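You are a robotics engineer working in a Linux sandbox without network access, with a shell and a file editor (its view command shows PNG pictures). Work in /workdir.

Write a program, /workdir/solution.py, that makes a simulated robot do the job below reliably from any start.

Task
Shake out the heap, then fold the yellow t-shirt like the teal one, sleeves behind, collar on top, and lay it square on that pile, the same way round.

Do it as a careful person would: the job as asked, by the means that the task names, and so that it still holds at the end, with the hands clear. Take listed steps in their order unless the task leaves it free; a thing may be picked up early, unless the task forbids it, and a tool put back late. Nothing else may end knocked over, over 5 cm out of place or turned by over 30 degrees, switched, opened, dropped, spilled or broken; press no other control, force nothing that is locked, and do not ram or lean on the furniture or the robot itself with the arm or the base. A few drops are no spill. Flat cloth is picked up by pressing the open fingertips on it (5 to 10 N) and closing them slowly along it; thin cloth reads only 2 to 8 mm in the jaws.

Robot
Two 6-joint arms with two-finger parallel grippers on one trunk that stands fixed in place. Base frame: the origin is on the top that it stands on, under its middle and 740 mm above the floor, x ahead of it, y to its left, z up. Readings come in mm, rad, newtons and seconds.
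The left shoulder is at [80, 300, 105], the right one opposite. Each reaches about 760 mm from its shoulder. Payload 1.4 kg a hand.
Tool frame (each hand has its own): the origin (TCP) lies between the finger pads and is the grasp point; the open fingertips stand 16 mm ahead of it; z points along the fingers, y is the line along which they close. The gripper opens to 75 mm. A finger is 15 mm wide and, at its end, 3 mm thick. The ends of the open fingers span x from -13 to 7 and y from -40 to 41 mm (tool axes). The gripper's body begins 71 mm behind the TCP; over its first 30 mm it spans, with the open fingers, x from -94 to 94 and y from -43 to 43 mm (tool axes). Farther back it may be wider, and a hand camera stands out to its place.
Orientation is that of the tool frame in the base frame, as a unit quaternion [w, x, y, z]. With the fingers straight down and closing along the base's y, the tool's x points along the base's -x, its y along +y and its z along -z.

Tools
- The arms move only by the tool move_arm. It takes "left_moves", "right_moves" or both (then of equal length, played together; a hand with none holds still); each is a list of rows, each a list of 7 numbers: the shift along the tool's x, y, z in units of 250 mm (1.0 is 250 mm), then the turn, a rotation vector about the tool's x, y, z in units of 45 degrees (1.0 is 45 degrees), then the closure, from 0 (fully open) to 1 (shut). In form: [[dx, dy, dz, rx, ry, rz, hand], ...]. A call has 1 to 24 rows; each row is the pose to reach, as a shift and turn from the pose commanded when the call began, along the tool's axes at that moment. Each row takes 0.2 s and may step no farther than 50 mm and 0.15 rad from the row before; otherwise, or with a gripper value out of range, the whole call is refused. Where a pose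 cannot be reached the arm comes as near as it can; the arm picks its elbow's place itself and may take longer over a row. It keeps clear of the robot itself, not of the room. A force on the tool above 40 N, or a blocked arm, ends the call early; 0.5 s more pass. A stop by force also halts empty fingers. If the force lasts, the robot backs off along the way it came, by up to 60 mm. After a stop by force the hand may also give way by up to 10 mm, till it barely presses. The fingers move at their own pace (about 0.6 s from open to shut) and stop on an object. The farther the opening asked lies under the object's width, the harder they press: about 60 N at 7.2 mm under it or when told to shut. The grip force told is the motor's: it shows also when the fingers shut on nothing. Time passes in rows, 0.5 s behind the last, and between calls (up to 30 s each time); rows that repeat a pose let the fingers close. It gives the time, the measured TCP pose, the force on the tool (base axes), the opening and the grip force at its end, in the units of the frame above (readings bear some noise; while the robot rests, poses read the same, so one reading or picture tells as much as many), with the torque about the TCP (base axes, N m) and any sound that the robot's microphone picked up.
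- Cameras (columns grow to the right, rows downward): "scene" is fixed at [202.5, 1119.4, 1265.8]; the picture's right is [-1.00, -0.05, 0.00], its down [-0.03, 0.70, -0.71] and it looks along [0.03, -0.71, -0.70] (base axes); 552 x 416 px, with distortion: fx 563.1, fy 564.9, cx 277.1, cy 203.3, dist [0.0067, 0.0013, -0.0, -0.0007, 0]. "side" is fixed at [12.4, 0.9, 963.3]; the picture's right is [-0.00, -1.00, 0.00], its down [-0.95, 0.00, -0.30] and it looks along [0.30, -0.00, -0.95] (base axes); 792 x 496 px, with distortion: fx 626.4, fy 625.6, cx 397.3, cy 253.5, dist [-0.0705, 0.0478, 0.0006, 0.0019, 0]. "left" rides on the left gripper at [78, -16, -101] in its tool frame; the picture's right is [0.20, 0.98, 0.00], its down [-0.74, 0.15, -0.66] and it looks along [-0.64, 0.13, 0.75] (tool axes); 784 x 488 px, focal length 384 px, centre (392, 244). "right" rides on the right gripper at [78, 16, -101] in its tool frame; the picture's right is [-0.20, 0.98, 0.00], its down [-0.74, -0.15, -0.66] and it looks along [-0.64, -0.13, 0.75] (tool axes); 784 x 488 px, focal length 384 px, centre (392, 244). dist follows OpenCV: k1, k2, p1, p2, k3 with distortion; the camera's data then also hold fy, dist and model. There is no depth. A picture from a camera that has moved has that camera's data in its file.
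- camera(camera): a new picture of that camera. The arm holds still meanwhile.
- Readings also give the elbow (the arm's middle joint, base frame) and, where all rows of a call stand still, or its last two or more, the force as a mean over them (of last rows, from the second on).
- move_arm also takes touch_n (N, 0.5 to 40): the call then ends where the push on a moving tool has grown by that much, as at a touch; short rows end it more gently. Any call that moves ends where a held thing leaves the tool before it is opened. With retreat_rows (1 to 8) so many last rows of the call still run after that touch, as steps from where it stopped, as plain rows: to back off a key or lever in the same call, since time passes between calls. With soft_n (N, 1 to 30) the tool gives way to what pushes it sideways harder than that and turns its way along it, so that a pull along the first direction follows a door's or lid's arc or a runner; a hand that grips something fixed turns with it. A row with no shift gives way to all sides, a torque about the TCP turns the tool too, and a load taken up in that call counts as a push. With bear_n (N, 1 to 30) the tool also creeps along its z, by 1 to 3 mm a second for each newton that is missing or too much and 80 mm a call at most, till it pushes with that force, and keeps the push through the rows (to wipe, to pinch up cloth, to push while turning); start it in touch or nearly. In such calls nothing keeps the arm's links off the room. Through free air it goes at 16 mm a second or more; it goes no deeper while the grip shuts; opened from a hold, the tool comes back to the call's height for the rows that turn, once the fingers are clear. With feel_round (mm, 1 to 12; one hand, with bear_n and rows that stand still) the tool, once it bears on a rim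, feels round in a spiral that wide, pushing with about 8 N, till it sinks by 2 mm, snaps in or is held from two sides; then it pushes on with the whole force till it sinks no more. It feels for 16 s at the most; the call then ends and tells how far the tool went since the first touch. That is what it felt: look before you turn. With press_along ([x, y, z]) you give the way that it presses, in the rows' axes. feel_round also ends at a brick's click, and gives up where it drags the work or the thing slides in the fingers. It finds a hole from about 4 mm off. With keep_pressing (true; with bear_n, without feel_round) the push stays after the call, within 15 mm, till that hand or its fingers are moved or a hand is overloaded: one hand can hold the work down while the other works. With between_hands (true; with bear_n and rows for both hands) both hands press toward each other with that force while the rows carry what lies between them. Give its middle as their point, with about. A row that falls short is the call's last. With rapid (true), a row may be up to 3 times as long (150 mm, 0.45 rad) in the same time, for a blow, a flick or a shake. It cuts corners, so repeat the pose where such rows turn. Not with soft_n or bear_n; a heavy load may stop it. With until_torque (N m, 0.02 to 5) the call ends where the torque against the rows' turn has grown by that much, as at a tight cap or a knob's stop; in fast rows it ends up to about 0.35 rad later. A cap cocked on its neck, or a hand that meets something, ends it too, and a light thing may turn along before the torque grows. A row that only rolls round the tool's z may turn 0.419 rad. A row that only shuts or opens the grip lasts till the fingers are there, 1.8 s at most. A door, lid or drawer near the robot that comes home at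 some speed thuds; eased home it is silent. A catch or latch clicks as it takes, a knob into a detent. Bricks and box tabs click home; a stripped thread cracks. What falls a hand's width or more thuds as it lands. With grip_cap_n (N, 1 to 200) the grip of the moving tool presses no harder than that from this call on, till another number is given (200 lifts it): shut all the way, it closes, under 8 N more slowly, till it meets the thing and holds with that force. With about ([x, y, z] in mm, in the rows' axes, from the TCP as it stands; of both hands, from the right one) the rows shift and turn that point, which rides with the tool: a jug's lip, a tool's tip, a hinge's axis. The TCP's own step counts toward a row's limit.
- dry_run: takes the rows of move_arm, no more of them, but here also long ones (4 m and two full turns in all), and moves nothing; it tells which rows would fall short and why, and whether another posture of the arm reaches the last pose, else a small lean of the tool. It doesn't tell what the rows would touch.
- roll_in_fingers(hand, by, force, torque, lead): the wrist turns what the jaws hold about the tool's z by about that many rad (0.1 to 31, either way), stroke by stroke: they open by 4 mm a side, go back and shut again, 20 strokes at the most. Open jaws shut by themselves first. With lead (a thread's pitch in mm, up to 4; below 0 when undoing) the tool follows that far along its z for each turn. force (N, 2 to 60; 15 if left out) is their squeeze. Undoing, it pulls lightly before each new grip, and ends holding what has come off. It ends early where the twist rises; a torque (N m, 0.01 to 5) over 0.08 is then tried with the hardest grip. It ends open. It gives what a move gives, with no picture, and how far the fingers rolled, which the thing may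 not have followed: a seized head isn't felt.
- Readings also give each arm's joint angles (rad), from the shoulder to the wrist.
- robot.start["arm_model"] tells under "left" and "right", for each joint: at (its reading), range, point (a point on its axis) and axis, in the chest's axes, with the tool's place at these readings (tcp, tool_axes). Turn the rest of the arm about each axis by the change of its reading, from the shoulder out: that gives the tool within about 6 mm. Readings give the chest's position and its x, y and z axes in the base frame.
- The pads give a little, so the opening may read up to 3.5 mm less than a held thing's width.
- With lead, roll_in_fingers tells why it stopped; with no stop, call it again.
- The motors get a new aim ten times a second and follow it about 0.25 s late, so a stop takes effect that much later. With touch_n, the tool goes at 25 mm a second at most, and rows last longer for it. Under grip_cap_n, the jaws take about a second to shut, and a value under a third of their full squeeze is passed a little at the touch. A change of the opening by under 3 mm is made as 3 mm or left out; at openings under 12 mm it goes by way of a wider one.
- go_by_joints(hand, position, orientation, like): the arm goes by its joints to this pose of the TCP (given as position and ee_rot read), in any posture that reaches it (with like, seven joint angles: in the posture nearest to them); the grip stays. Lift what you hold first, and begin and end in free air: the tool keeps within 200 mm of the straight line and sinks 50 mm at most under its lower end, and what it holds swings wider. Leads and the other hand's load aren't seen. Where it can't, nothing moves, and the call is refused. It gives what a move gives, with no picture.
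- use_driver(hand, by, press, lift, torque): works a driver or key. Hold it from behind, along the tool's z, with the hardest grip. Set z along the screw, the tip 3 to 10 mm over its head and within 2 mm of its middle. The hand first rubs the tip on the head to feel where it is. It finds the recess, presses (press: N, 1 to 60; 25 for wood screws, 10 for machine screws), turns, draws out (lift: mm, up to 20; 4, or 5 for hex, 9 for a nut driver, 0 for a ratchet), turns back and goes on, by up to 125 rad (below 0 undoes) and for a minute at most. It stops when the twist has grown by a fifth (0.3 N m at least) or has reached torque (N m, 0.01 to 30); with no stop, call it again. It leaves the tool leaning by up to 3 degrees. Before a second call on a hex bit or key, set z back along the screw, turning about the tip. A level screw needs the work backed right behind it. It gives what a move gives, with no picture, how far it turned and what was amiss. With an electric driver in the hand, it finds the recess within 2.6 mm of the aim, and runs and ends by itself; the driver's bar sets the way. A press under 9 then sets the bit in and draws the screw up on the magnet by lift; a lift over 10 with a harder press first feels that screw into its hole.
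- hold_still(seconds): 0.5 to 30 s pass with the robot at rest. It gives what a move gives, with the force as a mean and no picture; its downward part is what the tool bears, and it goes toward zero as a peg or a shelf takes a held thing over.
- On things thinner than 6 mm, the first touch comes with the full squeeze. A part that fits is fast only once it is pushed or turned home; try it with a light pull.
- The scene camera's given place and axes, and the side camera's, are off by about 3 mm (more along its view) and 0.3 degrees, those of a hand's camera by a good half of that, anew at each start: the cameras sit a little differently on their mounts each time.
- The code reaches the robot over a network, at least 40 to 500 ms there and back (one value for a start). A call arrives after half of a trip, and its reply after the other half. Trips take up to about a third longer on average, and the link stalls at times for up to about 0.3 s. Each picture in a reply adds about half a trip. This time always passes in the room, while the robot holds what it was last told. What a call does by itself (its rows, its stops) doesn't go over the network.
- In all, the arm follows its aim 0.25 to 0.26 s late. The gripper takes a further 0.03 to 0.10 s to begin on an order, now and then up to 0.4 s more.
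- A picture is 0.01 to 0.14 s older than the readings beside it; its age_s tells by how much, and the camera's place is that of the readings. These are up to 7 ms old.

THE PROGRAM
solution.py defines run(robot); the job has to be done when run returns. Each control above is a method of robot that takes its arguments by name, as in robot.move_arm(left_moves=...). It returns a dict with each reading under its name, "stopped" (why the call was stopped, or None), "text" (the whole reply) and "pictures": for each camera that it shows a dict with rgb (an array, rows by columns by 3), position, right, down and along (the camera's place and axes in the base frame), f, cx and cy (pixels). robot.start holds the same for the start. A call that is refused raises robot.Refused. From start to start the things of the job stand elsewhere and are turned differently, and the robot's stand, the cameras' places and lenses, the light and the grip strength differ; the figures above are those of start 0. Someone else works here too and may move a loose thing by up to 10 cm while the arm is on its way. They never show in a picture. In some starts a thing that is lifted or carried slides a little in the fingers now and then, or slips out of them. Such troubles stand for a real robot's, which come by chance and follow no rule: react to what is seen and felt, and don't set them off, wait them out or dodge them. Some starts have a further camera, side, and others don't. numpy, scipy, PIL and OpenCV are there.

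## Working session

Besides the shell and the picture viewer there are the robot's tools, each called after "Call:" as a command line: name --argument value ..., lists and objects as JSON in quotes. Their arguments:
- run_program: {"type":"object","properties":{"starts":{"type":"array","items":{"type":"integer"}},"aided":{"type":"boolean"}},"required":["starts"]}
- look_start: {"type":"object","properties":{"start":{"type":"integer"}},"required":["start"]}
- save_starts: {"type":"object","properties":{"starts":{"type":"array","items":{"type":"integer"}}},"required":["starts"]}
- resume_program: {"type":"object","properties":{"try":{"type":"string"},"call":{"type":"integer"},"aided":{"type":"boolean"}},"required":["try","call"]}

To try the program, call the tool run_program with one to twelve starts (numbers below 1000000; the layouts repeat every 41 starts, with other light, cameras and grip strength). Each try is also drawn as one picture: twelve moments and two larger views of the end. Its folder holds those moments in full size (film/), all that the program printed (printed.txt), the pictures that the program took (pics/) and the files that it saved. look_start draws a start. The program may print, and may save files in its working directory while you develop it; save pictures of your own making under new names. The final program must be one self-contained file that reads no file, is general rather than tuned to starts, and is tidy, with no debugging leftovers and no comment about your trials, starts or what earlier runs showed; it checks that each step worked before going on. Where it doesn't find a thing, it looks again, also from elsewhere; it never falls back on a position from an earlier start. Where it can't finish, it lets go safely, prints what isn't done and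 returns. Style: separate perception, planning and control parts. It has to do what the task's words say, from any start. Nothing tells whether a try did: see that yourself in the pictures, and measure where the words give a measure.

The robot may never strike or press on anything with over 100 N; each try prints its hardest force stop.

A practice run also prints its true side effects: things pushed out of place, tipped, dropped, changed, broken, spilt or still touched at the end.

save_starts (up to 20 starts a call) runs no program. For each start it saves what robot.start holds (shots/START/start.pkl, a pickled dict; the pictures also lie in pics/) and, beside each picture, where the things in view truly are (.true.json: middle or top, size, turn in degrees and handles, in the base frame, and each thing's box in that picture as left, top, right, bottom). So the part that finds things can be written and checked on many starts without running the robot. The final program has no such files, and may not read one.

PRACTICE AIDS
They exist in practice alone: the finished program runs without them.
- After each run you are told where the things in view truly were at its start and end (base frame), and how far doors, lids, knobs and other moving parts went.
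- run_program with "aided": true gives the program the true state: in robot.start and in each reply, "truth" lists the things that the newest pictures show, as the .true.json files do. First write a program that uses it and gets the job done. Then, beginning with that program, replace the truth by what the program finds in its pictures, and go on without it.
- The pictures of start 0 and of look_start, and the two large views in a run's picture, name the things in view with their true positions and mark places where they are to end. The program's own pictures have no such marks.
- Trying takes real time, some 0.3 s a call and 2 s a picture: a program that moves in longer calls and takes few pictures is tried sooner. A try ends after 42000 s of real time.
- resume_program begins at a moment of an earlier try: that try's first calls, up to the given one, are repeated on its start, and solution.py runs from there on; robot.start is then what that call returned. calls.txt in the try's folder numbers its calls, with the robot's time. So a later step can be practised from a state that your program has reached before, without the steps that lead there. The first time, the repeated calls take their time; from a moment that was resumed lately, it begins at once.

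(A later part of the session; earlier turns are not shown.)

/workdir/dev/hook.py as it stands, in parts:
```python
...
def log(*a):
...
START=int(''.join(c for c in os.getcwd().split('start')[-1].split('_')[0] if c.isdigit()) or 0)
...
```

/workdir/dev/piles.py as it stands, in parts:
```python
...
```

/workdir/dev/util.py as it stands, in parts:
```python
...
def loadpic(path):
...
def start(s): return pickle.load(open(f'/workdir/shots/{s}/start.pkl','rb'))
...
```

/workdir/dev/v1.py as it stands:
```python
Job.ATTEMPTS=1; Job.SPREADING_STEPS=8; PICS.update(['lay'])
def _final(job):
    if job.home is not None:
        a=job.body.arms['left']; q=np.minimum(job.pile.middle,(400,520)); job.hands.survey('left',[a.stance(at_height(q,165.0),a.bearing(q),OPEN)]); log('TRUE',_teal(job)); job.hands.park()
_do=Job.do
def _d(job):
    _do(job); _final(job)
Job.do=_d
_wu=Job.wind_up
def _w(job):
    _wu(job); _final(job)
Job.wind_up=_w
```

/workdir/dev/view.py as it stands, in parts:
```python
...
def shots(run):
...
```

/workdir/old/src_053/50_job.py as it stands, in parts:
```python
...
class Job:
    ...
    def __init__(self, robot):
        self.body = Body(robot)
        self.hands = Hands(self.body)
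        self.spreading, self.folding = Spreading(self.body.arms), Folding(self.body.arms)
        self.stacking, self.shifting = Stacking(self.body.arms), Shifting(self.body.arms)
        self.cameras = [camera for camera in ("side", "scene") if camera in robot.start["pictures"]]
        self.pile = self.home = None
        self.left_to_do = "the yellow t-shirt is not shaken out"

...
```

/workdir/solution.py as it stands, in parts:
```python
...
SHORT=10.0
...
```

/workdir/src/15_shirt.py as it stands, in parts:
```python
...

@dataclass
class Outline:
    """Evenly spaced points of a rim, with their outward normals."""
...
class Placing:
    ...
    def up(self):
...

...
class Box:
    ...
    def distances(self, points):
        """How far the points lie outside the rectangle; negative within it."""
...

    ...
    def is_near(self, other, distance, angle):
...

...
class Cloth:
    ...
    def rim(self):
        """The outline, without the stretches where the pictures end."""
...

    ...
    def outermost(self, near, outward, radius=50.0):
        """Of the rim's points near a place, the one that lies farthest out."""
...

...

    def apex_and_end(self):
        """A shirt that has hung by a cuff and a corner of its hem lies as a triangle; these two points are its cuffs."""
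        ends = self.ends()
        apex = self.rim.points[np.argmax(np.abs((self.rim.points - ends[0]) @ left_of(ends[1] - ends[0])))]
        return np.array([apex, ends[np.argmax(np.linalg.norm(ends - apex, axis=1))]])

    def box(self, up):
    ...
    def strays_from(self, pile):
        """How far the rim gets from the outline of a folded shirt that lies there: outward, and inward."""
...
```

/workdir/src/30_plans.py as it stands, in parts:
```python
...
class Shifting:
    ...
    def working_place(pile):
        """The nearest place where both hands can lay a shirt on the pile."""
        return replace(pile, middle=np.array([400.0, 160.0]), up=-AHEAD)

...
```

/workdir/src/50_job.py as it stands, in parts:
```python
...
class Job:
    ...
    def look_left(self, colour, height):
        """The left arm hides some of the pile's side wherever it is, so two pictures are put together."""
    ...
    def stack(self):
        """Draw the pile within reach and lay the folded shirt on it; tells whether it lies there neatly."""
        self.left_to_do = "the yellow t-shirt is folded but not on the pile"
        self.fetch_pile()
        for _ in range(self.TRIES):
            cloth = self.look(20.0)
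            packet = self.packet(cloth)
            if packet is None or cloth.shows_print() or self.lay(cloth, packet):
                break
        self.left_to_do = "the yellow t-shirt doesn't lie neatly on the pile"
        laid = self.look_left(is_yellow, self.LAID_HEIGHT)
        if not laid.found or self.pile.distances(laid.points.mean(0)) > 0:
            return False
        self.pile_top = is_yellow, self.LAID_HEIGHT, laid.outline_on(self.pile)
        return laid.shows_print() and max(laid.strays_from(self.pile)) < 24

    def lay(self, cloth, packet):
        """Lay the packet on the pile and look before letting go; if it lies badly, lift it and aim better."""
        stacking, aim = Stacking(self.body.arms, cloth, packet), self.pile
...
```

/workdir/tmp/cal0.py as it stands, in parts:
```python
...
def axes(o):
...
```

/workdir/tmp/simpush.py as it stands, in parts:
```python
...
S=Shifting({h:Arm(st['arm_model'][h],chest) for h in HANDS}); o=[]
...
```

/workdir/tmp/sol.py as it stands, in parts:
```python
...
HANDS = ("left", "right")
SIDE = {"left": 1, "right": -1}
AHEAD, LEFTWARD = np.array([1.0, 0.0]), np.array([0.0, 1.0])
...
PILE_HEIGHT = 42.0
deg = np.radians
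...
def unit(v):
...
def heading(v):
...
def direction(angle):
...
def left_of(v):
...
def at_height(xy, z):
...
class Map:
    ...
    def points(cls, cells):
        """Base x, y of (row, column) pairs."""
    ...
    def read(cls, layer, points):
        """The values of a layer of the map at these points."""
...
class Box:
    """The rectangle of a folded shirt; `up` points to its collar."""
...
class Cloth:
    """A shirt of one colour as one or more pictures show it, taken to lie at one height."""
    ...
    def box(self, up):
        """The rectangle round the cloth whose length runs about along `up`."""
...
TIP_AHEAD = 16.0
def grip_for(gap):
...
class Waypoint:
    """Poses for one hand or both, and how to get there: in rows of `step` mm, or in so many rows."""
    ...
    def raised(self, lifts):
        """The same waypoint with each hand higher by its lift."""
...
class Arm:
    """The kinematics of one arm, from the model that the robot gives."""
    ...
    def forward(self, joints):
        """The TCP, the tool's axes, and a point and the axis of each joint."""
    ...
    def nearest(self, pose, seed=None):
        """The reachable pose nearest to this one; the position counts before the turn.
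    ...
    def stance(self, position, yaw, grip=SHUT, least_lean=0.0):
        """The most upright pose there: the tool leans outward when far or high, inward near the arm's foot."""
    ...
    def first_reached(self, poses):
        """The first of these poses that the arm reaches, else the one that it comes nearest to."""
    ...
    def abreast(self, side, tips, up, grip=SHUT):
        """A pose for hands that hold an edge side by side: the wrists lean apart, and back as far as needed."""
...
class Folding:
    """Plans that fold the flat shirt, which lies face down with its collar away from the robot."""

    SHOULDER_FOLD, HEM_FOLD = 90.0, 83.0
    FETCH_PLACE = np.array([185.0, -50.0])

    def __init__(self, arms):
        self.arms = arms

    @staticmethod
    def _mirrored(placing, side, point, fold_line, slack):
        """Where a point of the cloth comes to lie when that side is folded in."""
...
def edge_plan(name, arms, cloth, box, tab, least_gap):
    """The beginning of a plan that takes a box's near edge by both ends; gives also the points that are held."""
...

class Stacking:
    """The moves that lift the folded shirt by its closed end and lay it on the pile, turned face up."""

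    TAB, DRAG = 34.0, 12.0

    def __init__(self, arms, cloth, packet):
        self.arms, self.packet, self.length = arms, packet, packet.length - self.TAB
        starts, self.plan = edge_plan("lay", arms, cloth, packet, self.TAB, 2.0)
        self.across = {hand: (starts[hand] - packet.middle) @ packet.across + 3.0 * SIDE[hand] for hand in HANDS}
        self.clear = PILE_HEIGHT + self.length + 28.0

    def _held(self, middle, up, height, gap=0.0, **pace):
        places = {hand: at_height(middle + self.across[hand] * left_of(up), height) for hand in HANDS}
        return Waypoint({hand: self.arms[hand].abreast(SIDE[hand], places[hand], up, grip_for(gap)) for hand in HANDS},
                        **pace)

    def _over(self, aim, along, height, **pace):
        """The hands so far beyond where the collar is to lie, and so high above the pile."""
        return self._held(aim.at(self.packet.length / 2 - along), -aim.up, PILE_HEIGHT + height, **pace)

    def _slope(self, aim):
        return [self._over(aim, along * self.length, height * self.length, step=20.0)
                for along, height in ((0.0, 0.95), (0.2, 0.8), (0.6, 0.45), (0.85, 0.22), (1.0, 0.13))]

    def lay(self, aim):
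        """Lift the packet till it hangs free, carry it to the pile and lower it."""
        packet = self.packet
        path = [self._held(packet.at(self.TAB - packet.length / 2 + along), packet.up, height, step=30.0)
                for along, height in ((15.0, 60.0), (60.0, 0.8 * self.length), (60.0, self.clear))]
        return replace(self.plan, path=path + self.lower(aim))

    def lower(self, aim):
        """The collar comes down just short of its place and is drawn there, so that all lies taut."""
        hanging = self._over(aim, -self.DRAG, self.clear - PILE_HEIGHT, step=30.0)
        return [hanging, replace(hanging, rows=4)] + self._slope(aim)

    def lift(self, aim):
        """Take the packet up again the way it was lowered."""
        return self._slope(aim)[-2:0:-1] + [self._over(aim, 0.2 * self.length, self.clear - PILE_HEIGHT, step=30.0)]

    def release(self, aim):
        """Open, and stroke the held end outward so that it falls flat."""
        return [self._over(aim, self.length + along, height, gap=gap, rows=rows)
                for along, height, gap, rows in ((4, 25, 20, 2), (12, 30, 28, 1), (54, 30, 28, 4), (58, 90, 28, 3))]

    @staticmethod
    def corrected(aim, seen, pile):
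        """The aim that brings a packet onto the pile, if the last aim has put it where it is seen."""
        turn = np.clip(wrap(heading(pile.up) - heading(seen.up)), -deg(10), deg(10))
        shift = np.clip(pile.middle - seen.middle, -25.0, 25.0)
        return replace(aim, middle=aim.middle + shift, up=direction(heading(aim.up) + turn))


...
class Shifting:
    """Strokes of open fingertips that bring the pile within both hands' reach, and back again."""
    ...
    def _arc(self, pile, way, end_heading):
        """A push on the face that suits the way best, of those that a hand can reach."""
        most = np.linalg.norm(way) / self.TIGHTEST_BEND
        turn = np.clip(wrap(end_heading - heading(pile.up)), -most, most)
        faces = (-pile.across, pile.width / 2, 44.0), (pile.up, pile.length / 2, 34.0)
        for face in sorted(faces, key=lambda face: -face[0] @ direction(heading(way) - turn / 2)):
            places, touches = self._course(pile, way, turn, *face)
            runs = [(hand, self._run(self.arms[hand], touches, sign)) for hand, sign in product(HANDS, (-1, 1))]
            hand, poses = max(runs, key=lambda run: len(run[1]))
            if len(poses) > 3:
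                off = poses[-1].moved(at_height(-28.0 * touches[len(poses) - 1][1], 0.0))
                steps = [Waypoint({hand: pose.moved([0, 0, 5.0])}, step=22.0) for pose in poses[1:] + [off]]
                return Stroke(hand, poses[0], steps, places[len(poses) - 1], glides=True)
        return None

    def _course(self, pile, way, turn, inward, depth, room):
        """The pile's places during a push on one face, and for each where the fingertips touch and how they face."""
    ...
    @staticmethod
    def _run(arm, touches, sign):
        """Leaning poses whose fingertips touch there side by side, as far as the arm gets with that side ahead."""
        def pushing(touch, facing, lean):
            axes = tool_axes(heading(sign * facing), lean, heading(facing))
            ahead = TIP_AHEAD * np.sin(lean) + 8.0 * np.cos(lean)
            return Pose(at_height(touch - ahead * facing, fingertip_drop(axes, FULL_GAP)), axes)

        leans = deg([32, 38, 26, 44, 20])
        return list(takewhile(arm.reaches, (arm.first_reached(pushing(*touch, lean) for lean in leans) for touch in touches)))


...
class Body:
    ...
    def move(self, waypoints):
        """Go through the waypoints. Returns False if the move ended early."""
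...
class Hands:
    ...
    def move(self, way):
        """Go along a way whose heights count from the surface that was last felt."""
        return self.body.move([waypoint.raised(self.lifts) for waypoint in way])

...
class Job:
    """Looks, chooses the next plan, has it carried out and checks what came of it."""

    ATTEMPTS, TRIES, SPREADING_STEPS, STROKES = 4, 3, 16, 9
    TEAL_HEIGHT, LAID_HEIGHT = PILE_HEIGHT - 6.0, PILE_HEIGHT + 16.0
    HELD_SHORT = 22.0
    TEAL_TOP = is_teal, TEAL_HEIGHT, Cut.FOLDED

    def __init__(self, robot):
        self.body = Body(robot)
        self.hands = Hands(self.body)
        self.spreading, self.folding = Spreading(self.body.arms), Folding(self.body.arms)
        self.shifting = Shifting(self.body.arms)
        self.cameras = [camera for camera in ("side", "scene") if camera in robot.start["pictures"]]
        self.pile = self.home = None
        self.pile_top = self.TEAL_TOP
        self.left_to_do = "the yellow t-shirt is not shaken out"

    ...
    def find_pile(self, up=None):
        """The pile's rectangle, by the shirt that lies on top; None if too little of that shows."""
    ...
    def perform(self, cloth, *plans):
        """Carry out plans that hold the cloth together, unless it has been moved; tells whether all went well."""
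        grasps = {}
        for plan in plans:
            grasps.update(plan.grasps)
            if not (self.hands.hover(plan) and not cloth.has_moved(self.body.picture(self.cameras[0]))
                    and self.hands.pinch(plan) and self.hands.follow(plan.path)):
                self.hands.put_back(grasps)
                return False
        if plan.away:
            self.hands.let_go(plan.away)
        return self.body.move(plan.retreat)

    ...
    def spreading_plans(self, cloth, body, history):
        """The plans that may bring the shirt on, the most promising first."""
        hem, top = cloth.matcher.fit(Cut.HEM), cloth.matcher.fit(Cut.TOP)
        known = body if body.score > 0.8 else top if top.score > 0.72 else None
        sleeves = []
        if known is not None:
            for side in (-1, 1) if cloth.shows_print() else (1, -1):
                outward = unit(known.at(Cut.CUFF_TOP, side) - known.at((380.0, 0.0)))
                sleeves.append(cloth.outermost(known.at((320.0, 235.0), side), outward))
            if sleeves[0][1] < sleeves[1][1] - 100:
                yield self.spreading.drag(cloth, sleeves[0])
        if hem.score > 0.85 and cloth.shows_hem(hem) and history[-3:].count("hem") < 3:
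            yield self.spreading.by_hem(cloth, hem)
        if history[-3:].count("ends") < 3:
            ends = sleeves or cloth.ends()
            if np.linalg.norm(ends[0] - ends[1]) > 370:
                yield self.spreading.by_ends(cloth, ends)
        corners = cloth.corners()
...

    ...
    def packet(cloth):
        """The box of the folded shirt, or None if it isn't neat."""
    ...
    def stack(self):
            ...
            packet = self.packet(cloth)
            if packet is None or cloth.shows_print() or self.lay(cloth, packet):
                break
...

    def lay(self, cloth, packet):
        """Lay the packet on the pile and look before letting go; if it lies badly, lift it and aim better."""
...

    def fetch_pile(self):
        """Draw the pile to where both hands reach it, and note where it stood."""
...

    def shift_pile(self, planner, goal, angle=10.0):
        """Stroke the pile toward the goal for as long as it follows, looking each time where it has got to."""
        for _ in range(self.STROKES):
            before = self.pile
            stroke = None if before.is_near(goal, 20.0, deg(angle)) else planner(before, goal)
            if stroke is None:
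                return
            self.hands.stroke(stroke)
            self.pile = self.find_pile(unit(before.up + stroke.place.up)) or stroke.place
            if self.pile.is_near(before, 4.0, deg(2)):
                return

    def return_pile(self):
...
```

```bash
cd /workdir && cp -r src old/src_058 && python3 - <<'E'
def sub(f,a,b):
    s=open(f).read(); assert s.count(a)==1,(f,a,s.count(a)); open(f,'w').write(s.replace(a,b))
sub('src/15_shirt.py','''    def apex_and_end(self):
        """A shirt that has hung by a cuff and a corner of its hem lies as a triangle; these two points are its cuffs."""
        ends = self.ends()
        apex = self.rim.points[np.argmax(np.abs((self.rim.points - ends[0]) @ left_of(ends[1] - ends[0])))]
        return np.array([apex, ends[np.argmax(np.linalg.norm(ends - apex, axis=1))]])
''','''    def triangle_cuffs(self):
        """A shirt that has hung by a cuff and a corner of its hem lies as a triangle, the other cuff at its apex."""
        ends = self.ends()
        heights = np.abs((self.rim.points - ends[0]) @ left_of(unit(ends[1] - ends[0])))
        apex = self.rim.points[np.argmax(heights)]
        end = ends[np.argmax(np.linalg.norm(ends - apex, axis=1))]
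        return [apex, self.outermost(end, end - apex)] if heights.max() > 240 else []
''')
sub('src/50_job.py','''            ends = sleeves or cloth.ends()
''','''            ends = sleeves or history[-1:] == ["ends"] and cloth.triangle_cuffs() or cloth.ends()
''')
# stacking
s=open('src/30_plans.py').read()
a=s.index('class Stacking:'); b=s.index('@dataclass\nclass Stroke')
s=s[:a]+'''class Stacking:
    """The moves that lift the folded shirt by its closed end and lay it on the pile, turned face up."""

    TAB, TRAIL = 34.0, 35.0

    def __init__(self, arms):
        self.arms = arms

    def lay(self, cloth, packet, pile):
        """Lift the packet till it hangs free, and draw it over the pile's near edge so that it comes to lie taut."""
        starts, plan = edge_plan("lay", self.arms, cloth, packet, self.TAB, 2.0)
        across = {hand: (starts[hand] - packet.middle) @ packet.across + 3.0 * SIDE[hand] for hand in HANDS}
        length = packet.length - self.TAB

        def held(middle, up, height, gap=0.0, **pace):
            places = {hand: at_height(middle + across[hand] * left_of(up), height) for hand in HANDS}
            return Waypoint({hand: self.arms[hand].abreast(SIDE[hand], places[hand], up, grip_for(gap))
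                             for hand in HANDS}, **pace)

        def over(along, height, **pace):
            """The hands so far beyond where the collar is to lie, and so high above the pile."""
            return held(pile.at(packet.length / 2 - along), -pile.up, PILE_HEIGHT + height, **pace)

        path = [held(packet.at(self.TAB - packet.length / 2 + along), packet.up, height, step=30.0)
                for along, height in ((15.0, 60.0), (60.0, 0.8 * length), (60.0, PILE_HEIGHT + length + 28.0))]
        path += [over(-28.0, length + 28.0, step=30.0), over(-28.0, length + 28.0, rows=4)]
        path += [over(along, height, step=20.0) for along, height in self._descent(length)]
        release = [over(length + along, height, gap=gap, rows=rows)
                   for along, height, gap, rows in ((8, 25, 20, 2), (16, 30, 28, 1), (56, 30, 28, 4), (58, 90, 28, 3))]
        return replace(plan, path=path, retreat=release)

    def _descent(self, length):
        radius = length - self.TRAIL
        bow = [radius * direction(deg(angle)) for angle in (100, 80, 60, 40, 20)]
        return bow + [(length - 15.0, 40.0), (length + 5.0, 24.0)]

    def pat(self, pile):
        """Shut fingers push in, from both sides, what has spread beyond the pile."""
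        def at(along, beyond, height, **pace):
            places = {hand: pile.at(along, -side * (pile.width / 2 + beyond)) for hand, side in SIDE.items()}
            return Waypoint({hand: self.arms[hand].stance(at_height(place, height), heading(-pile.up))
                             for hand, place in places.items()}, **pace)

        low = PILE_HEIGHT + TIP_AHEAD - 10.0
        pats = [at(along, beyond, low, rows=rows)
                for along in (85.0, 55.0, 25.0) for beyond, rows in ((40.0, 2), (0.0, 3), (0.0, 2), (40.0, 1))]
        return [at(85.0, 40.0, 140.0, swing=True), at(85.0, 40.0, low, rows=4), *pats, at(25.0, 40.0, 140.0)]


'''+s[b:]
open('src/30_plans.py','w').write(s)
sub('src/30_plans.py','SHOULDER_FOLD, HEM_FOLD = 90.0, 83.0','SHOULDER_FOLD, HEM_FOLD = 86.0, 79.0')
sub('src/30_plans.py','''        faces = (-pile.across, pile.width / 2, 44.0), (pile.up, pile.length / 2, 34.0)
        for face in sorted(faces, key=lambda face: -face[0] @ direction(heading(way) - turn / 2)):
            places, touches = self._course(pile, way, turn, *face)
            runs = [(hand, self._run(self.arms[hand], touches, sign)) for hand, sign in product(HANDS, (-1, 1))]
''','''        faces = [(-pile.across, pile.width / 2, 44.0, (32, 38, 26, 44, 20)),
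                 (pile.up, pile.length / 2, 34.0, (26, 20, 14, 8))]
        for *face, leans in sorted(faces, key=lambda face: -face[0] @ direction(heading(way) - turn / 2)):
            places, touches = self._course(pile, way, turn, *face)
            runs = [(hand, self._run(self.arms[hand], touches, sign, leans)) for hand, sign in product(HANDS, (-1, 1))]
''')
sub('src/30_plans.py','for pose in poses[1:] + [off]]','for pose in poses + [off]]')
sub('src/30_plans.py','def _run(arm, touches, sign):','def _run(arm, touches, sign, leans):')
sub('src/30_plans.py','''        leans = deg([32, 38, 26, 44, 20])
        return list(takewhile(arm.reaches, (arm.first_reached(pushing(*touch, lean) for lean in leans) for touch in touches)))''','''        poses = (arm.first_reached(pushing(*touch, lean) for lean in deg(leans)) for touch in touches)
        return list(takewhile(arm.reaches, poses))''')
sub('src/40_control.py','''        return self.body.move([waypoint.raised(self.lifts) for waypoint in way])''','''        return self.body.move([waypoint.raised(self.lifts) for waypoint in way])''')
s=open('src/50_job.py').read()
a=s.index('    def lay(self, cloth, packet):'); b=s.index('    def fetch_pile')
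s=s[:a]+s[b:]
s=s.replace('self.lay(cloth, packet):','self.perform(cloth, self.stacking.lay(cloth, packet, self.pile)):')
s=s.replace('    HELD_SHORT = 22.0\n','').replace('self.shifting = Shifting(self.body.arms)','self.stacking, self.shifting = Stacking(self.body.arms), Shifting(self.body.arms)')
s=s.replace('return self.body.move(plan.retreat)','return self.hands.move(plan.retreat)')
s=s.replace('''        for _ in range(self.STROKES):
            before = self.pile
            stroke = None if before.is_near(goal, 20.0, deg(angle)) else planner(before, goal)
            if stroke is None:
                return
            self.hands.stroke(stroke)
            self.pile = self.find_pile(unit(before.up + stroke.place.up)) or stroke.place
            if self.pile.is_near(before, 4.0, deg(2)):
                return
''','''        in_vain = 0
        for _ in range(self.STROKES):
            before = self.pile
            stroke = None if before.is_near(goal, 20.0, deg(angle)) else planner(before, goal)
            if stroke is None or in_vain == self.TRIES:
                return
            self.hands.stroke(stroke)
            self.pile = self.find_pile(unit(before.up + stroke.place.up)) or stroke.place
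            in_vain += self.pile.is_near(before, 4.0, deg(2))
''')
open('src/50_job.py','w').write(s)
E
cat src/*.py > tmp/sol.py; cat tmp/simpush.py; cat dev/fake.py
```

```text
import sys,pickle; sys.path[:0]=['/workdir/tmp','/workdir/dev']
from sol import *
from piles import PILES
st=pickle.load(open('/workdir/shots/0/start.pkl','rb')); chest=np.array(st['chest position'])
S=Shifting({h:Arm(st['arm_model'][h],chest) for h in HANDS}); o=[]
for n,x,y,h in PILES:
    home=Box(np.array([x,y],float),-direction(deg(h)),229,189); p=S.working_place(home); k=''
    while len(k)<9 and not p.is_near(home,20,deg(18)):
        w=S.push(p,home)
        if w is None: k+='-'; break
        p=w.place; k+=w.hand[0]
    o.append(f'{n}:{k} {np.linalg.norm(p.middle-home.middle):.0f}/{np.degrees(wrap(heading(p.up)-heading(home.up))):.0f}')
print(' | '.join(o))
"""a kinematic stand-in for the robot, to catch plain errors before a run"""
import sys,os,pickle,json,glob,copy,numpy as np
from scipy.spatial.transform import Rotation as Rot
class Fake:
    class Refused(Exception): pass
    def __init__(s,n,run=None,k=None):
        s.start=pickle.load(open(f'/workdir/shots/{n}/start.pkl','rb'))
        s.start['truth']=json.load(open(f'/workdir/shots/{n}/pics/000_side.true.json'))['things']
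        s.st=copy.deepcopy(s.start); s.pics=dict(s.start['pictures'])
        if run:
            sys.path.insert(0,'/workdir/dev'); from view import shots,loadpic
            T=[x for x in shots(glob.glob(f'/workdir/runs/{run}')[0]) if x['n']==int(k)][0]; s.pics['side']=loadpic(T['f'])
            for t in s.start['truth']+s.st['truth']:
                if 'yellow' in t['name']: t.update(own_corners=T['own'],neck=T['neck'])
    def out(s):
        import solution as S
        for h in ('left','right'):
            q=s.st[h+'_ee_rot']; a=S.Arm(s.start['arm_model'][h],np.array(s.start['chest position']))
            s.st[h+'_joint angles']=np.insert(a.nearest(S.Pose(np.array(s.st[h+'_position']),Rot.from_quat([*q[1:],q[0]]).as_matrix()))[0],2,0).tolist()
        return dict(s.st,text='',stopped=None)
    def camera(s,camera): return dict(s.out(),pictures={camera:s.pics[camera]})
    def dry_run(s,**kw): return dict(text='all rows are reached',stopped=None)
    def hold_still(s,seconds): s.st['time']+=seconds; return s.out()
    def go_by_joints(s,hand,position,orientation,like=None):
        s.st[hand+'_position']=list(position); s.st[hand+'_ee_rot']=list(orientation); s.st['time']+=2; return s.out()
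    def move_arm(s,rapid=False,**kw):
        for h in ('left','right'):
            if h+'_moves' not in kw: continue
            m=np.array(kw[h+'_moves']); assert len(m)<=24
            q=s.st[h+'_ee_rot']; R=Rot.from_quat([*q[1:],q[0]]); k=3 if rapid else 1
            mm=np.r_[np.zeros((1,7)),m]
            assert np.linalg.norm(np.diff(mm[:,:3],axis=0),axis=1).max()*250<=50*k
            rr=Rot.from_rotvec(mm[:,3:6]*np.pi/4); assert (rr[:-1].inv()*rr[1:]).magnitude().max()<=0.15*k
            if np.linalg.norm(np.diff(mm[:,3:6],axis=0),axis=1).max()*np.pi/4>0.15*k: print('rotvec step',np.linalg.norm(np.diff(mm[:,3:6],axis=0),axis=1).max()*np.pi/4)
            s.st[h+'_position']=(np.array(s.st[h+'_position'])+R.apply(m[-1,:3]*250)).tolist()
            q=(R*rr[-1]).as_quat(); s.st[h+'_ee_rot']=[q[3],*q[:3]]; s.st[h+'_finger_gap']=round(max(75*(1-m[-1,6]),4),1); s.st[h+'_finger_force']=50.*(m[-1,6]>.95)
        s.st['time']=round(s.st['time']+0.7+0.2*len(m),1)
        return s.out()
if __name__=='__main__':
    n=int(sys.argv[1]); d=f'/workdir/tmp/fake_start{n}'; os.makedirs(d,exist_ok=True); os.chdir(d)
    if os.path.exists('log.txt'): os.remove('log.txt')
    sys.path.insert(0,'/workdir'); import solution
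    if os.environ.get('NOPRINT'): solution.Cloth.shows_print=lambda s: False
    if os.environ.get('STEPS'): solution.Job.SPREADING_STEPS=int(os.environ['STEPS'])
    solution.Calibration.true_arm=lambda c: c.model.corrected(np.radians([.5,-.5,1,5,-3,3]),np.array([2.,-3,1]))
    if os.environ.get('EXEC'): exec(os.environ['EXEC'],solution.__dict__)
    solution.run(Fake(n,*sys.argv[2:])); print(open('log.txt').read() if os.path.exists('log.txt') else '')
```

```bash
cd /workdir && python3 tmp/simpush.py; grep -l MOVED runs/*/log.txt | sed 's/runs.//;s/.log.txt//' | tr '\n' ' '; cat > tmp/laychk.py <<'E'
import sys,pickle; sys.path[:0]=['/workdir/tmp','/workdir/dev']
from sol import *
import view
st=pickle.load(open('/workdir/shots/0/start.pkl','rb')); chest=np.array(st['chest position'])
arms={h:Arm(st['arm_model'][h],chest) for h in HANDS}
o=[o for o in view.shots('/workdir/runs/058_start123') if o['plan']=='fetch' and o['kind']=='LOOK'][0]
p=view.loadpic(o['f']); p={q:(np.array(v) if isinstance(v,list) else v) for q,v in p.items()}
c=Cloth([p],is_yellow,20.); b=c.box(AHEAD)
for x,y,a in ((380,160,0),(400,160,0),(385,175,8),(385,150,-8)):
    pile=Box(np.array([x,y],float),-direction(deg(a)),229,189); S=Stacking(arms); pl=S.lay(c,b,pile)
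    print(x,y,a)
    for w in (pl.path+pl.retreat+S.pat(pile)[:4]):
        r=[]
        for h in HANDS:
            j,_,sh=arms[h].nearest(w.poses[h]); e=arms[h].forward(j)[2][2]
            r.append(f"{np.round(w.poses[h].position).astype(int).tolist()} e{e[0]:.0f} l{np.degrees(np.arccos(min(1,-w.poses[h].axes[2,2]))):.0f} s{sh[0]:.0f}/{np.degrees(sh[1]):.0f}")
        if x==380 or 's0/0' not in r[0] or 's0/0' not in r[1] or arms['left'].forward(arms['left'].nearest(w.poses['left'])[0])[2][2][0]<-55: print('  ',*r)
E
python3 tmp/laychk.py
```

```text
0:rll 2/8 | 1:rl 15/8 | 2:rlll 0/8 | 3:rll 4/8 | 4:rl 11/8 | 5:rlll 1/8 | 6:rll 2/8 | 7:rll 1/-7 | 8:rll 11/17 | 9:rl 7/0 | 10:rll 1/-8 | 11:rl 8/8 | 12:rl 8/8 | 13:rl 3/-8 | 14:rlll 3/10 | 15:rll 1/5 | 16:rl 2/8 | 17:rlll 5/13 | 18:rlll 2/8 | 19:rlll 0/-0 | 20:rlll 6/11 | 21:rll 9/14 | 22:rl 4/-8 | 23:rlll 3/8 | 24:rll- 9/26 | 25:rll 3/8 | 26:rl 1/-2 | 27:rl 1/-8 | 28:rll 1/-8 | 29:rll 3/8 | 30:rl 12/8 | 31:rll 0/7 | 32:rl 16/8 | 33:rlll 0/8 | 34:rlll 3/8 | 35:rlll 3/8 | 36:rll 0/-8 | 37:rlll 0/8 | 38:rll 0/-8 | 39:rll 1/5 | 40:rll 2/8
024_start25 055_start114 380 160 0
   [239, 30, 74] e67 l28 s0/0 [239, -130, 74] e15 l28 s0/0
   [284, 30, 160] e86 l28 s0/0 [284, -130, 160] e44 l28 s0/0
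   [284, 30, 266] e104 l28 s0/0 [282, -130, 266] e45 l29 s0/0
   [238, 240, 265] e-69 l36 s0/1 [243, 80, 266] e117 l29 s0/1
   [238, 240, 265] e-69 l36 s0/1 [243, 80, 266] e117 l29 s0/1
   [244, 240, 201] e-40 l29 s0/1 [247, 80, 201] e113 l28 s0/0
   [296, 240, 201] e19 l29 s0/0 [298, 80, 201] e142 l28 s0/0
   [345, 240, 183] e74 l28 s0/0 [346, 80, 183] e173 l28 s0/0
   [385, 240, 151] e123 l28 s0/0 [385, 80, 151] e196 l28 s0/0
   [410, 240, 106] e147 l28 s0/0 [410, 80, 106] e208 l28 s0/0
   [439, 240, 96] e176 l28 s0/0 [439, 80, 96] e230 l28 s0/1
   [459, 240, 80] e197 l28 s0/0 [458, 80, 80] e236 l28 s0/0
   [462, 240, 81] e200 l28 s0/0 [461, 80, 81] e236 l28 s0/1
   [470, 240, 86] e207 l28 s0/0 [468, 80, 86] e235 l29 s0/0
   [510, 240, 86] e247 l28 s0/0 [506, 80, 86] e240 l31 s0/0
   [510, 240, 146] e230 l29 s0/0 [506, 80, 145] e220 l36 s0/0
   [295, 294, 140] e87 l0 s0/0 [295, 26, 140] e165 l5 s0/0
   [295, 294, 48] e100 l0 s0/0 [295, 26, 48] e176 l0 s0/0
   [295, 294, 48] e100 l0 s0/0 [295, 26, 48] e176 l0 s0/0
   [295, 254, 48] e103 l0 s0/0 [295, 66, 48] e186 l0 s0/0
400 160 0
   [365, 240, 183] e95 l28 s0/0 [366, 80, 183] e188 l28 s0/1
   [430, 240, 106] e167 l28 s0/0 [430, 80, 106] e225 l28 s0/1
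   [530, 240, 86] e270 l28 s0/0 [526, 80, 85] e244 l33 s0/1
   [315, 294, 140] e107 l0 s0/0 [315, 26, 140] e178 l5 s0/1
385 175 8
   [234, 235, 265] e-61 l34 s0/0 [259, 77, 266] e122 l29 s0/0
   [234, 235, 265] e-61 l34 s0/0 [259, 77, 266] e122 l29 s0/0
   [241, 236, 201] e-32 l28 s0/1 [264, 77, 201] e125 l28 s0/0
   [378, 255, 151] e106 l28 s0/0 [399, 96, 150] e201 l29 s0/1
   [432, 262, 96] e161 l28 s0/0 [452, 104, 96] e225 l29 s0/1
   [455, 266, 81] e184 l28 s0/0 [474, 107, 81] e232 l30 s0/1
   [504, 272, 146] e227 l28 s0/0 [520, 113, 144] e224 l40 s0/1
385 150 -8
   [255, 249, 264] e-71 l40 s0/1 [238, 90, 266] e115 l29 s0/1
   [255, 249, 264] e-71 l40 s0/1 [238, 90, 266] e115 l29 s0/1
   [312, 241, 201] e29 l29 s0/1 [292, 82, 201] e135 l28 s0/0
   [525, 211, 86] e270 l28 s0/1 [500, 53, 86] e241 l29 s0/0
```

```bash
cd /workdir && python3 - <<'E'
def sub(f,a,b):
    s=open(f).read(); assert s.count(a)==1,(f,a,s.count(a)); open(f,'w').write(s.replace(a,b))
sub('src/30_plans.py','np.array([400.0, 160.0]), up=-AHEAD','np.array([412.0, 160.0]), up=-AHEAD')
sub('src/30_plans.py','''        path += [over(-28.0, length + 28.0, step=30.0), over(-28.0, length + 28.0, rows=4)]
        path += [over(along, height, step=20.0) for along, height in self._descent(length)]
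''','''        short = min(pile.at(packet.length / 2)[0] - self.NEAREST_HANG, self.SHORT)
        path += [over(-short, length + 28.0, step=30.0), over(-short, length + 28.0, rows=4)]
        path += [over(along, height, step=20.0) for along, height in self._descent(length, short)]
''')
sub('src/30_plans.py','TAB, TRAIL = 34.0, 35.0','TAB, TRAIL, SHORT, NEAREST_HANG = 34.0, 35.0, 50.0, 243.0')
sub('src/30_plans.py','''    def _descent(self, length):
        radius = length - self.TRAIL
        bow = [radius * direction(deg(angle)) for angle in (100, 80, 60, 40, 20)]
        return bow + [(length - 15.0, 40.0), (length + 5.0, 24.0)]
''','''    def _descent(self, length, short):
        radius = length - self.TRAIL
        bow = [radius * direction(deg(angle)) for angle in (80, 60, 40, 20)]
        return [(-short - 10.0, radius), *bow, (length - 15.0, 40.0), (length + 5.0, 24.0)]
''')
sub('src/50_job.py','''        laid = self.look_left(is_yellow, self.LAID_HEIGHT)
        if not laid.found or self.pile.distances(laid.points.mean(0)) > 0:
            return False
''','''        laid = self.look_left(is_yellow, self.LAID_HEIGHT)
        if not laid.found or self.pile.distances(laid.points.mean(0)) > 0:
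            return False
        laid.strays_from(self.pile)
        self.hands.shut()
        self.hands.move(self.stacking.pat(self.pile))
        laid = self.look_left(is_yellow, self.LAID_HEIGHT)
''')
sub('src/50_job.py','        self.hands.shut()\n','')
E
cat > dev/v3.py <<'E'
VAR=START%3
log('VAR',VAR)
if VAR==1:
    Stacking.SHORT=28.0
    Stacking._descent=lambda s,L,short: [(-38,1.0*L),(0.2*L-38,0.8*L),(0.6*L-38,0.45*L),(0.8*L-38,0.27*L),(L-20,0.22*L),(L+5,24)]
if VAR==2:
    Stacking.SHORT=-5.0
    Stacking._descent=lambda s,L,short: [(5,L+5),(35,0.9*L),(0.55*L,0.68*L),(0.82*L,0.4*L),(L-10,0.22*L),(L+5,24)]
_pat=Stacking.pat
def _p(s,p): log('PLAN pat True'); return _pat(s,p)
Stacking.pat=_p
E
cat dev/mk.sh; dev/mk.sh dev/v1.py dev/v3.py; EXEC="Job.lies_ready=staticmethod(lambda c,p: True); Box.measures=lambda *a:True; Box.distances=lambda *a:np.array(-1.)" timeout 550 python3 dev/fake.py 19 045_start19 45 | grep -vE "^#|^fit|^feel|^box|LOOK|profile" | cut -c1-160 | tail -22
```

```text
#!/bin/bash
cd /workdir; cat src/*.py dev/hook.py "$@" > solution.py; python3 -m py_compile solution.py; date
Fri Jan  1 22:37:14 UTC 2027
follow True [4]
PILE
TRUE [('red', [218.0, 528.0], 19), ('teal', [216.0, 532.0], 22)]
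pile mid [220.0, 533.0] up -157 L 229 W 189 over 0
STROKE draw from (220, 533, 23) to ('l', 412, 160, 0) goal (412, 160, 0)
PILE
TRUE [('red', [218.0, 528.0], 19), ('teal', [216.0, 532.0], 22)]
pile mid [220.0, 533.0] up -157 L 229 W 189 over 0
STROKE draw from (220, 533, 23) to ('l', 412, 160, 0) goal (412, 160, 0)
PILE
TRUE [('red', [218.0, 528.0], 19), ('teal', [216.0, 532.0], 22)]
pile mid [220.0, 533.0] up -157 L 229 W 189 over 0
STROKE draw from (220, 533, 23) to ('l', 412, 160, 0) goal (412, 160, 0)
PILE
TRUE [('red', [218.0, 528.0], 19), ('teal', [216.0, 532.0], 22)]
pile mid [220.0, 533.0] up -157 L 229 W 189 over 0
STROKE draw from (220, 533, 23) to ('l', 412, 160, 0) goal (412, 160, 0)
PLAN lay True {'left': ([169.0, 163.0], -102, 28), 'right': ([168.0, -130.0], 102, 28)}
pinch True [4, 4]
BACK True mid [220.0, 533.0] up -157 L 229 W 189 over 0 mid [220.0, 533.0] up -157 L 229 W 189 over 0
TRUE [('red', [218.0, 528.0], 19), ('teal', [216.0, 532.0], 22)]
```

```bash
cd /workdir && EXEC="Job.lies_ready=staticmethod(lambda c,p: True); Box.measures=lambda *a:True; Box.distances=lambda *a:np.array(-1.); Job.find_pile=lambda s,*a: Box(np.array([397.,160]),-AHEAD,229,189)" timeout 550 python3 dev/fake.py 19 045_start19 45 | grep -vE "^#|^fit|^feel|^box|LOOK|profile" | cut -c1-160 | tail -12
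```

```text
follow True [4, 4]
PLAN half True {'left': ([170.0, 165.0], -102, 28), 'right': ([169.0, -131.0], 102, 28)}
pinch True [4, 4]
follow True [4, 4]
PLAN fetch True {'right': ([163.0, 3.0], 90, 12)}
pinch True [4]
follow True [4]
PLAN lay True {'left': ([169.0, 163.0], -102, 28), 'right': ([168.0, -130.0], 102, 28)}
pinch True [4, 4]
BACK True mid [397.0, 160.0] up -180 L 229 W 189 over 0 mid [397.0, 160.0] up -180 L 229 W 189 over 0
TRUE [('red', [218.0, 528.0], 19), ('teal', [216.0, 532.0], 22)]
```

```bash
cd /workdir && EXEC="Job.spread=lambda s:None; Job.fold=lambda s:True; Box.distances=lambda *a:np.array(-1.); Job.find_pile=lambda s,*a: Box(np.array([397.,160]),-AHEAD,229,189)" timeout 550 python3 dev/fake.py 19 058_start123 124 | grep -vE "^#|^fit|^feel|^box|LOOK|profile" | cut -c1-160 | tail -14
```

```text
Not done: the yellow t-shirt doesn't lie neatly on the pile (the attempts are used up).
VAR 1
PLAN lay True {'left': ([198.0, 27.0], -102, 28), 'right': ([202.0, -127.0], 102, 28)}
pinch True [4, 4]
follow True [4, 4]
TRUE [('red', [218.0, 528.0], 19), ('teal', [216.0, 532.0], 22)]
STRAYS -1.0 -38.64 pile (397, 160, 0) edges [95.0, 204.0, 119.0, 224.0]
PLAN pat True
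TRUE [('red', [218.0, 528.0], 19), ('teal', [216.0, 532.0], 22)]
RES False
BACK True mid [397.0, 160.0] up -180 L 229 W 189 over 0 mid [397.0, 160.0] up -180 L 229 W 189 over 0
TRUE [('red', [218.0, 528.0], 19), ('teal', [216.0, 532.0], 22)]
```

Call:
run_program --starts '[129,130,131,132,133,134,135,136,137,138,139,140]' --aided true

```text
start 129: the program ran to its end; ended at 460 s after 221 calls; force stops 0; side effects: none; picture: runs/059_start129/film.png
truly, at the start (base frame, mm): yellow t-shirt middle [327.0, -239.0, 32.0], its own corners (two of the hem, then the upper outer ends) [[406.0, -235.0, 1.0], [334.0, -244.0, 1.0], [278.0, -141.0, 1.0], [382.0, -316.0, 1.0]], the middle of its top edge [243.0, -217.0, 5.0], 21% lying open; folded teal t-shirt middle [324.0, 461.0, 31.0], turned 88.0 degrees; folded red t-shirt middle [326.0, 460.0, 10.0], turned 86.0 degrees
truly, at the end (base frame, mm): yellow t-shirt middle [348.0, 464.0, 55.0], its own corners (two of the hem, then the upper outer ends) [[262.0, 376.0, 47.0], [246.0, 520.0, 48.0], [314.0, 473.0, 72.0], [292.0, 461.0, 63.0]], the middle of its top edge [234.0, 457.0, 43.0], 29% lying open; folded teal t-shirt middle [339.0, 461.0, 31.0], turned 95.0 degrees; folded red t-shirt middle [335.0, 450.0, 10.0], turned 94.0 degrees; linen press plug middle [-172.0, 500.0, 220.0], turned -90.0 degrees; iron plug middle [-172.0, 500.0, 340.0], turned -90.0 degrees; iron cord middle [-226.0, 550.0, 176.0]
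The yellow t-shirt lies folded on the pile.

start 130: the program ran to its end; ended at 550 s after 233 calls; force stops 0; side effects: none; picture: runs/059_start130/film.png
truly, at the start (base frame, mm): yellow t-shirt middle [333.0, -221.0, 32.0], its own corners (two of the hem, then the upper outer ends) [[254.0, -225.0, 1.0], [326.0, -216.0, 1.0], [382.0, -319.0, 1.0], [278.0, -144.0, 1.0]], the middle of its top edge [417.0, -243.0, 5.0], 20% lying open; folded teal t-shirt middle [287.0, 424.0, 31.0], turned 112.0 degrees; folded red t-shirt middle [290.0, 421.0, 10.0], turned 109.0 degrees
truly, at the end (base frame, mm): yellow t-shirt middle [307.0, 433.0, 55.0], its own corners (two of the hem, then the upper outer ends) [[263.0, 351.0, 46.0], [195.0, 461.0, 48.0], [233.0, 433.0, 58.0], [294.0, 403.0, 47.0]], the middle of its top edge [198.0, 374.0, 44.0], 29% lying open; folded teal t-shirt middle [300.0, 428.0, 31.0], turned 118.0 degrees; folded red t-shirt middle [303.0, 429.0, 10.0], turned 118.0 degrees
The yellow t-shirt lies folded on the pile.

start 131: the program ran to its end; ended at 510 s after 233 calls; force stops 0; side effects: none; picture: runs/059_start131/film.png
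truly, at the start (base frame, mm): yellow t-shirt middle [333.0, -221.0, 32.0], its own corners (two of the hem, then the upper outer ends) [[254.0, -225.0, 1.0], [326.0, -216.0, 1.0], [382.0, -319.0, 1.0], [278.0, -144.0, 1.0]], the middle of its top edge [417.0, -243.0, 5.0], 20% lying open; folded teal t-shirt middle [300.0, 417.0, 31.0], turned 68.0 degrees; folded red t-shirt middle [301.0, 409.0, 10.0], turned 66.0 degrees
truly, at the end (base frame, mm): yellow t-shirt middle [341.0, 423.0, 55.0], its own corners (two of the hem, then the upper outer ends) [[259.0, 326.0, 47.0], [247.0, 489.0, 47.0], [277.0, 467.0, 52.0], [326.0, 431.0, 51.0]], the middle of its top edge [224.0, 424.0, 43.0], 28% lying open; folded teal t-shirt middle [322.0, 419.0, 31.0], turned 91.0 degrees; folded red t-shirt middle [321.0, 410.0, 10.0], turned 90.0 degrees
The yellow t-shirt lies folded on the pile.

start 132: the program ran to its end; ended at 523 s after 242 calls; force stops 0; side effects: none; picture: runs/059_start132/film.png
truly, at the start (base frame, mm): yellow t-shirt middle [333.0, -221.0, 32.0], its own corners (two of the hem, then the upper outer ends) [[254.0, -225.0, 1.0], [326.0, -216.0, 1.0], [382.0, -319.0, 1.0], [278.0, -144.0, 1.0]], the middle of its top edge [417.0, -243.0, 5.0], 20% lying open; folded teal t-shirt middle [284.0, 352.0, 31.0], turned 119.0 degrees; folded red t-shirt middle [288.0, 353.0, 10.0], turned 117.0 degrees
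truly, at the end (base frame, mm): yellow t-shirt middle [295.0, 361.0, 54.0], its own corners (two of the hem, then the upper outer ends) [[254.0, 265.0, 47.0], [193.0, 335.0, 47.0], [292.0, 347.0, 60.0], [247.0, 346.0, 58.0]], the middle of its top edge [206.0, 284.0, 43.0], 28% lying open; folded teal t-shirt middle [284.0, 357.0, 31.0], turned 127.0 degrees; folded red t-shirt middle [288.0, 356.0, 10.0], turned 126.0 degrees; linen press plug middle [-172.0, 500.0, 220.0], turned -90.0 degrees; iron plug middle [-172.0, 500.0, 340.0], turned -90.0 degrees; iron cord middle [-226.0, 550.0, 176.0]
The yellow t-shirt lies folded on the pile.

start 133: the program ran to its end; ended at 502 s after 230 calls; force stops 0; side effects: none; picture: runs/059_start133/film.png
truly, at the start (base frame, mm): yellow t-shirt middle [333.0, -221.0, 32.0], its own corners (two of the hem, then the upper outer ends) [[254.0, -225.0, 1.0], [326.0, -216.0, 1.0], [382.0, -319.0, 1.0], [278.0, -144.0, 1.0]], the middle of its top edge [417.0, -243.0, 5.0], 20% lying open; folded teal t-shirt middle [326.0, 460.0, 31.0], turned 117.0 degrees; folded red t-shirt middle [329.0, 461.0, 10.0], turned 114.0 degrees
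truly, at the end (base frame, mm): yellow t-shirt middle [342.0, 468.0, 54.0], its own corners (two of the hem, then the upper outer ends) [[295.0, 351.0, 40.0], [240.0, 502.0, 57.0], [279.0, 498.0, 59.0], [299.0, 472.0, 47.0]], the middle of its top edge [236.0, 422.0, 43.0], 29% lying open; folded teal t-shirt middle [329.0, 469.0, 31.0], turned 110.0 degrees; folded red t-shirt middle [332.0, 458.0, 10.0], turned 109.0 degrees
The yellow t-shirt lies folded on the pile.

start 134: the program ran to its end; ended at 583 s after 232 calls; force stops 0; side effects: child pile was pushed out of place; picture: runs/059_start134/film.png
truly, at the start (base frame, mm): yellow t-shirt middle [327.0, -239.0, 32.0], its own corners (two of the hem, then the upper outer ends) [[406.0, -235.0, 1.0], [334.0, -244.0, 1.0], [278.0, -141.0, 1.0], [382.0, -316.0, 1.0]], the middle of its top edge [243.0, -217.0, 5.0], 21% lying open; folded teal t-shirt middle [283.0, 356.0, 31.0], turned 108.0 degrees; folded red t-shirt middle [285.0, 350.0, 10.0], turned 106.0 degrees
truly, at the end (base frame, mm): yellow t-shirt middle [350.0, 410.0, 56.0], its own corners (two of the hem, then the upper outer ends) [[299.0, 304.0, 45.0], [263.0, 422.0, 47.0], [307.0, 412.0, 63.0], [292.0, 358.0, 60.0]], the middle of its top edge [242.0, 359.0, 43.0], 29% lying open; folded teal t-shirt middle [328.0, 404.0, 31.0], turned 115.0 degrees; folded red t-shirt middle [332.0, 399.0, 10.0], turned 114.0 degrees; iron cord middle [-226.0, 550.0, 176.0]
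Not done: the pile is not back in its place (it can't be pushed there).

start 135: the program ran to its end; ended at 484 s after 217 calls; force stops 0; side effects: child pile was pushed out of place; picture: runs/059_start135/film.png
truly, at the start (base frame, mm): yellow t-shirt middle [327.0, -239.0, 32.0], its own corners (two of the hem, then the upper outer ends) [[406.0, -235.0, 1.0], [334.0, -244.0, 1.0], [278.0, -141.0, 1.0], [382.0, -316.0, 1.0]], the middle of its top edge [243.0, -217.0, 5.0], 21% lying open; folded teal t-shirt middle [285.0, 349.0, 31.0], turned 109.0 degrees; folded red t-shirt middle [287.0, 343.0, 10.0], turned 106.0 degrees
truly, at the end (base frame, mm): yellow t-shirt middle [342.0, 383.0, 54.0], its own corners (two of the hem, then the upper outer ends) [[284.0, 268.0, 52.0], [239.0, 380.0, 53.0], [318.0, 354.0, 68.0], [293.0, 369.0, 60.0]], the middle of its top edge [236.0, 338.0, 43.0], 28% lying open; folded teal t-shirt middle [328.0, 376.0, 31.0], turned 115.0 degrees; folded red t-shirt middle [333.0, 371.0, 10.0], turned 113.0 degrees
Not done: the pile is not back in its place (it can't be pushed there).

start 136: the program ran to its end; ended at 517 s after 212 calls; force stops 0; side effects: none; picture: runs/059_start136/film.png
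truly, at the start (base frame, mm): yellow t-shirt middle [327.0, -239.0, 32.0], its own corners (two of the hem, then the upper outer ends) [[406.0, -235.0, 1.0], [334.0, -244.0, 1.0], [278.0, -141.0, 1.0], [382.0, -316.0, 1.0]], the middle of its top edge [243.0, -217.0, 5.0], 21% lying open; folded teal t-shirt middle [322.0, 374.0, 31.0], turned 121.0 degrees; folded red t-shirt middle [326.0, 376.0, 10.0], turned 119.0 degrees
truly, at the end (base frame, mm): yellow t-shirt middle [338.0, 382.0, 54.0], its own corners (two of the hem, then the upper outer ends) [[292.0, 278.0, 46.0], [223.0, 401.0, 46.0], [306.0, 357.0, 70.0], [294.0, 355.0, 58.0]], the middle of its top edge [236.0, 324.0, 43.0], 29% lying open; folded teal t-shirt middle [321.0, 384.0, 31.0], turned 112.0 degrees; folded red t-shirt middle [327.0, 374.0, 10.0], turned 111.0 degrees
The yellow t-shirt lies folded on the pile.

start 137: the program ran to its end; ended at 500 s after 231 calls; force stops 0; side effects: child pile was pushed out of place; picture: runs/059_start137/film.png
truly, at the start (base frame, mm): yellow t-shirt middle [333.0, -121.0, 32.0], its own corners (two of the hem, then the upper outer ends) [[254.0, -125.0, 1.0], [326.0, -116.0, 1.0], [382.0, -219.0, 1.0], [278.0, -44.0, 1.0]], the middle of its top edge [417.0, -143.0, 5.0], 20% lying open; folded red t-shirt middle [191.0, 536.0, 10.0], turned 73.0 degrees; folded teal t-shirt middle [189.0, 538.0, 31.0], turned 76.0 degrees
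truly, at the end (base frame, mm): yellow t-shirt middle [229.0, 545.0, 56.0], its own corners (two of the hem, then the upper outer ends) [[167.0, 479.0, 49.0], [119.0, 582.0, 45.0], [200.0, 521.0, 64.0], [184.0, 537.0, 46.0]], the middle of its top edge [121.0, 500.0, 43.0], 28% lying open; folded teal t-shirt middle [204.0, 539.0, 31.0], turned 109.0 degrees; folded red t-shirt middle [203.0, 533.0, 10.0], turned 108.0 degrees; linen press plug middle [-172.0, 600.0, 220.0], turned -90.0 degrees; iron cord middle [-226.0, 650.0, 176.0]; linen press cord middle [-246.0, 508.0, 134.0]
Not done: the pile is not back in its place (it can't be pushed there).

start 138: the program ran to its end; ended at 465 s after 222 calls; force stops 0; side effects: none; picture: runs/059_start138/film.png
truly, at the start (base frame, mm): yellow t-shirt middle [327.0, -239.0, 32.0], its own corners (two of the hem, then the upper outer ends) [[406.0, -235.0, 1.0], [334.0, -244.0, 1.0], [278.0, -141.0, 1.0], [382.0, -316.0, 1.0]], the middle of its top edge [243.0, -217.0, 5.0], 21% lying open; folded teal t-shirt middle [267.0, 451.0, 31.0], turned 102.0 degrees; folded red t-shirt middle [267.0, 442.0, 10.0], turned 99.0 degrees
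truly, at the end (base frame, mm): yellow t-shirt middle [284.0, 457.0, 54.0], its own corners (two of the hem, then the upper outer ends) [[223.0, 352.0, 48.0], [176.0, 493.0, 46.0], [267.0, 448.0, 64.0], [224.0, 441.0, 58.0]], the middle of its top edge [172.0, 417.0, 43.0], 30% lying open; folded red t-shirt middle [277.0, 448.0, 10.0], turned 107.0 degrees
The yellow t-shirt lies folded on the pile.

start 139: the program ran to its end; ended at 450 s after 202 calls; force stops 0; side effects: none; picture: runs/059_start139/film.png
truly, at the start (base frame, mm): yellow t-shirt middle [327.0, -239.0, 32.0], its own corners (two of the hem, then the upper outer ends) [[406.0, -235.0, 1.0], [334.0, -244.0, 1.0], [278.0, -141.0, 1.0], [382.0, -316.0, 1.0]], the middle of its top edge [243.0, -217.0, 5.0], 21% lying open; folded teal t-shirt middle [340.0, 322.0, 31.0], turned 70.0 degrees; folded red t-shirt middle [341.0, 315.0, 10.0], turned 67.0 degrees
truly, at the end (base frame, mm): yellow t-shirt middle [371.0, 322.0, 55.0], its own corners (two of the hem, then the upper outer ends) [[261.0, 277.0, 47.0], [289.0, 398.0, 46.0], [372.0, 308.0, 65.0], [338.0, 345.0, 63.0]], the middle of its top edge [259.0, 343.0, 43.0], 28% lying open; folded teal t-shirt middle [357.0, 330.0, 31.0], turned 77.0 degrees; folded red t-shirt middle [356.0, 324.0, 10.0], turned 76.0 degrees; iron cord middle [-226.0, 550.0, 176.0]
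The yellow t-shirt lies folded on the pile.

start 140: the program ran to its end; ended at 530 s after 243 calls; force stops 0; side effects: child pile was pushed out of place; picture: runs/059_start140/film.png
truly, at the start (base frame, mm): yellow t-shirt middle [333.0, -121.0, 32.0], its own corners (two of the hem, then the upper outer ends) [[254.0, -125.0, 1.0], [326.0, -116.0, 1.0], [382.0, -219.0, 1.0], [278.0, -44.0, 1.0]], the middle of its top edge [417.0, -143.0, 5.0], 20% lying open; folded red t-shirt middle [214.0, 533.0, 10.0], turned 67.0 degrees; folded teal t-shirt middle [213.0, 540.0, 31.0], turned 70.0 degrees
truly, at the end (base frame, mm): yellow t-shirt middle [263.0, 559.0, 54.0], its own corners (two of the hem, then the upper outer ends) [[197.0, 483.0, 46.0], [164.0, 580.0, 45.0], [208.0, 565.0, 66.0], [218.0, 545.0, 55.0]], the middle of its top edge [158.0, 505.0, 43.0], 28% lying open; folded teal t-shirt middle [224.0, 553.0, 31.0], turned 106.0 degrees; folded red t-shirt middle [227.0, 538.0, 10.0], turned 108.0 degrees; linen press cord middle [-246.0, 508.0, 134.0]
Not done: the yellow t-shirt doesn't lie neatly on the pile (the attempts are used up).
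```

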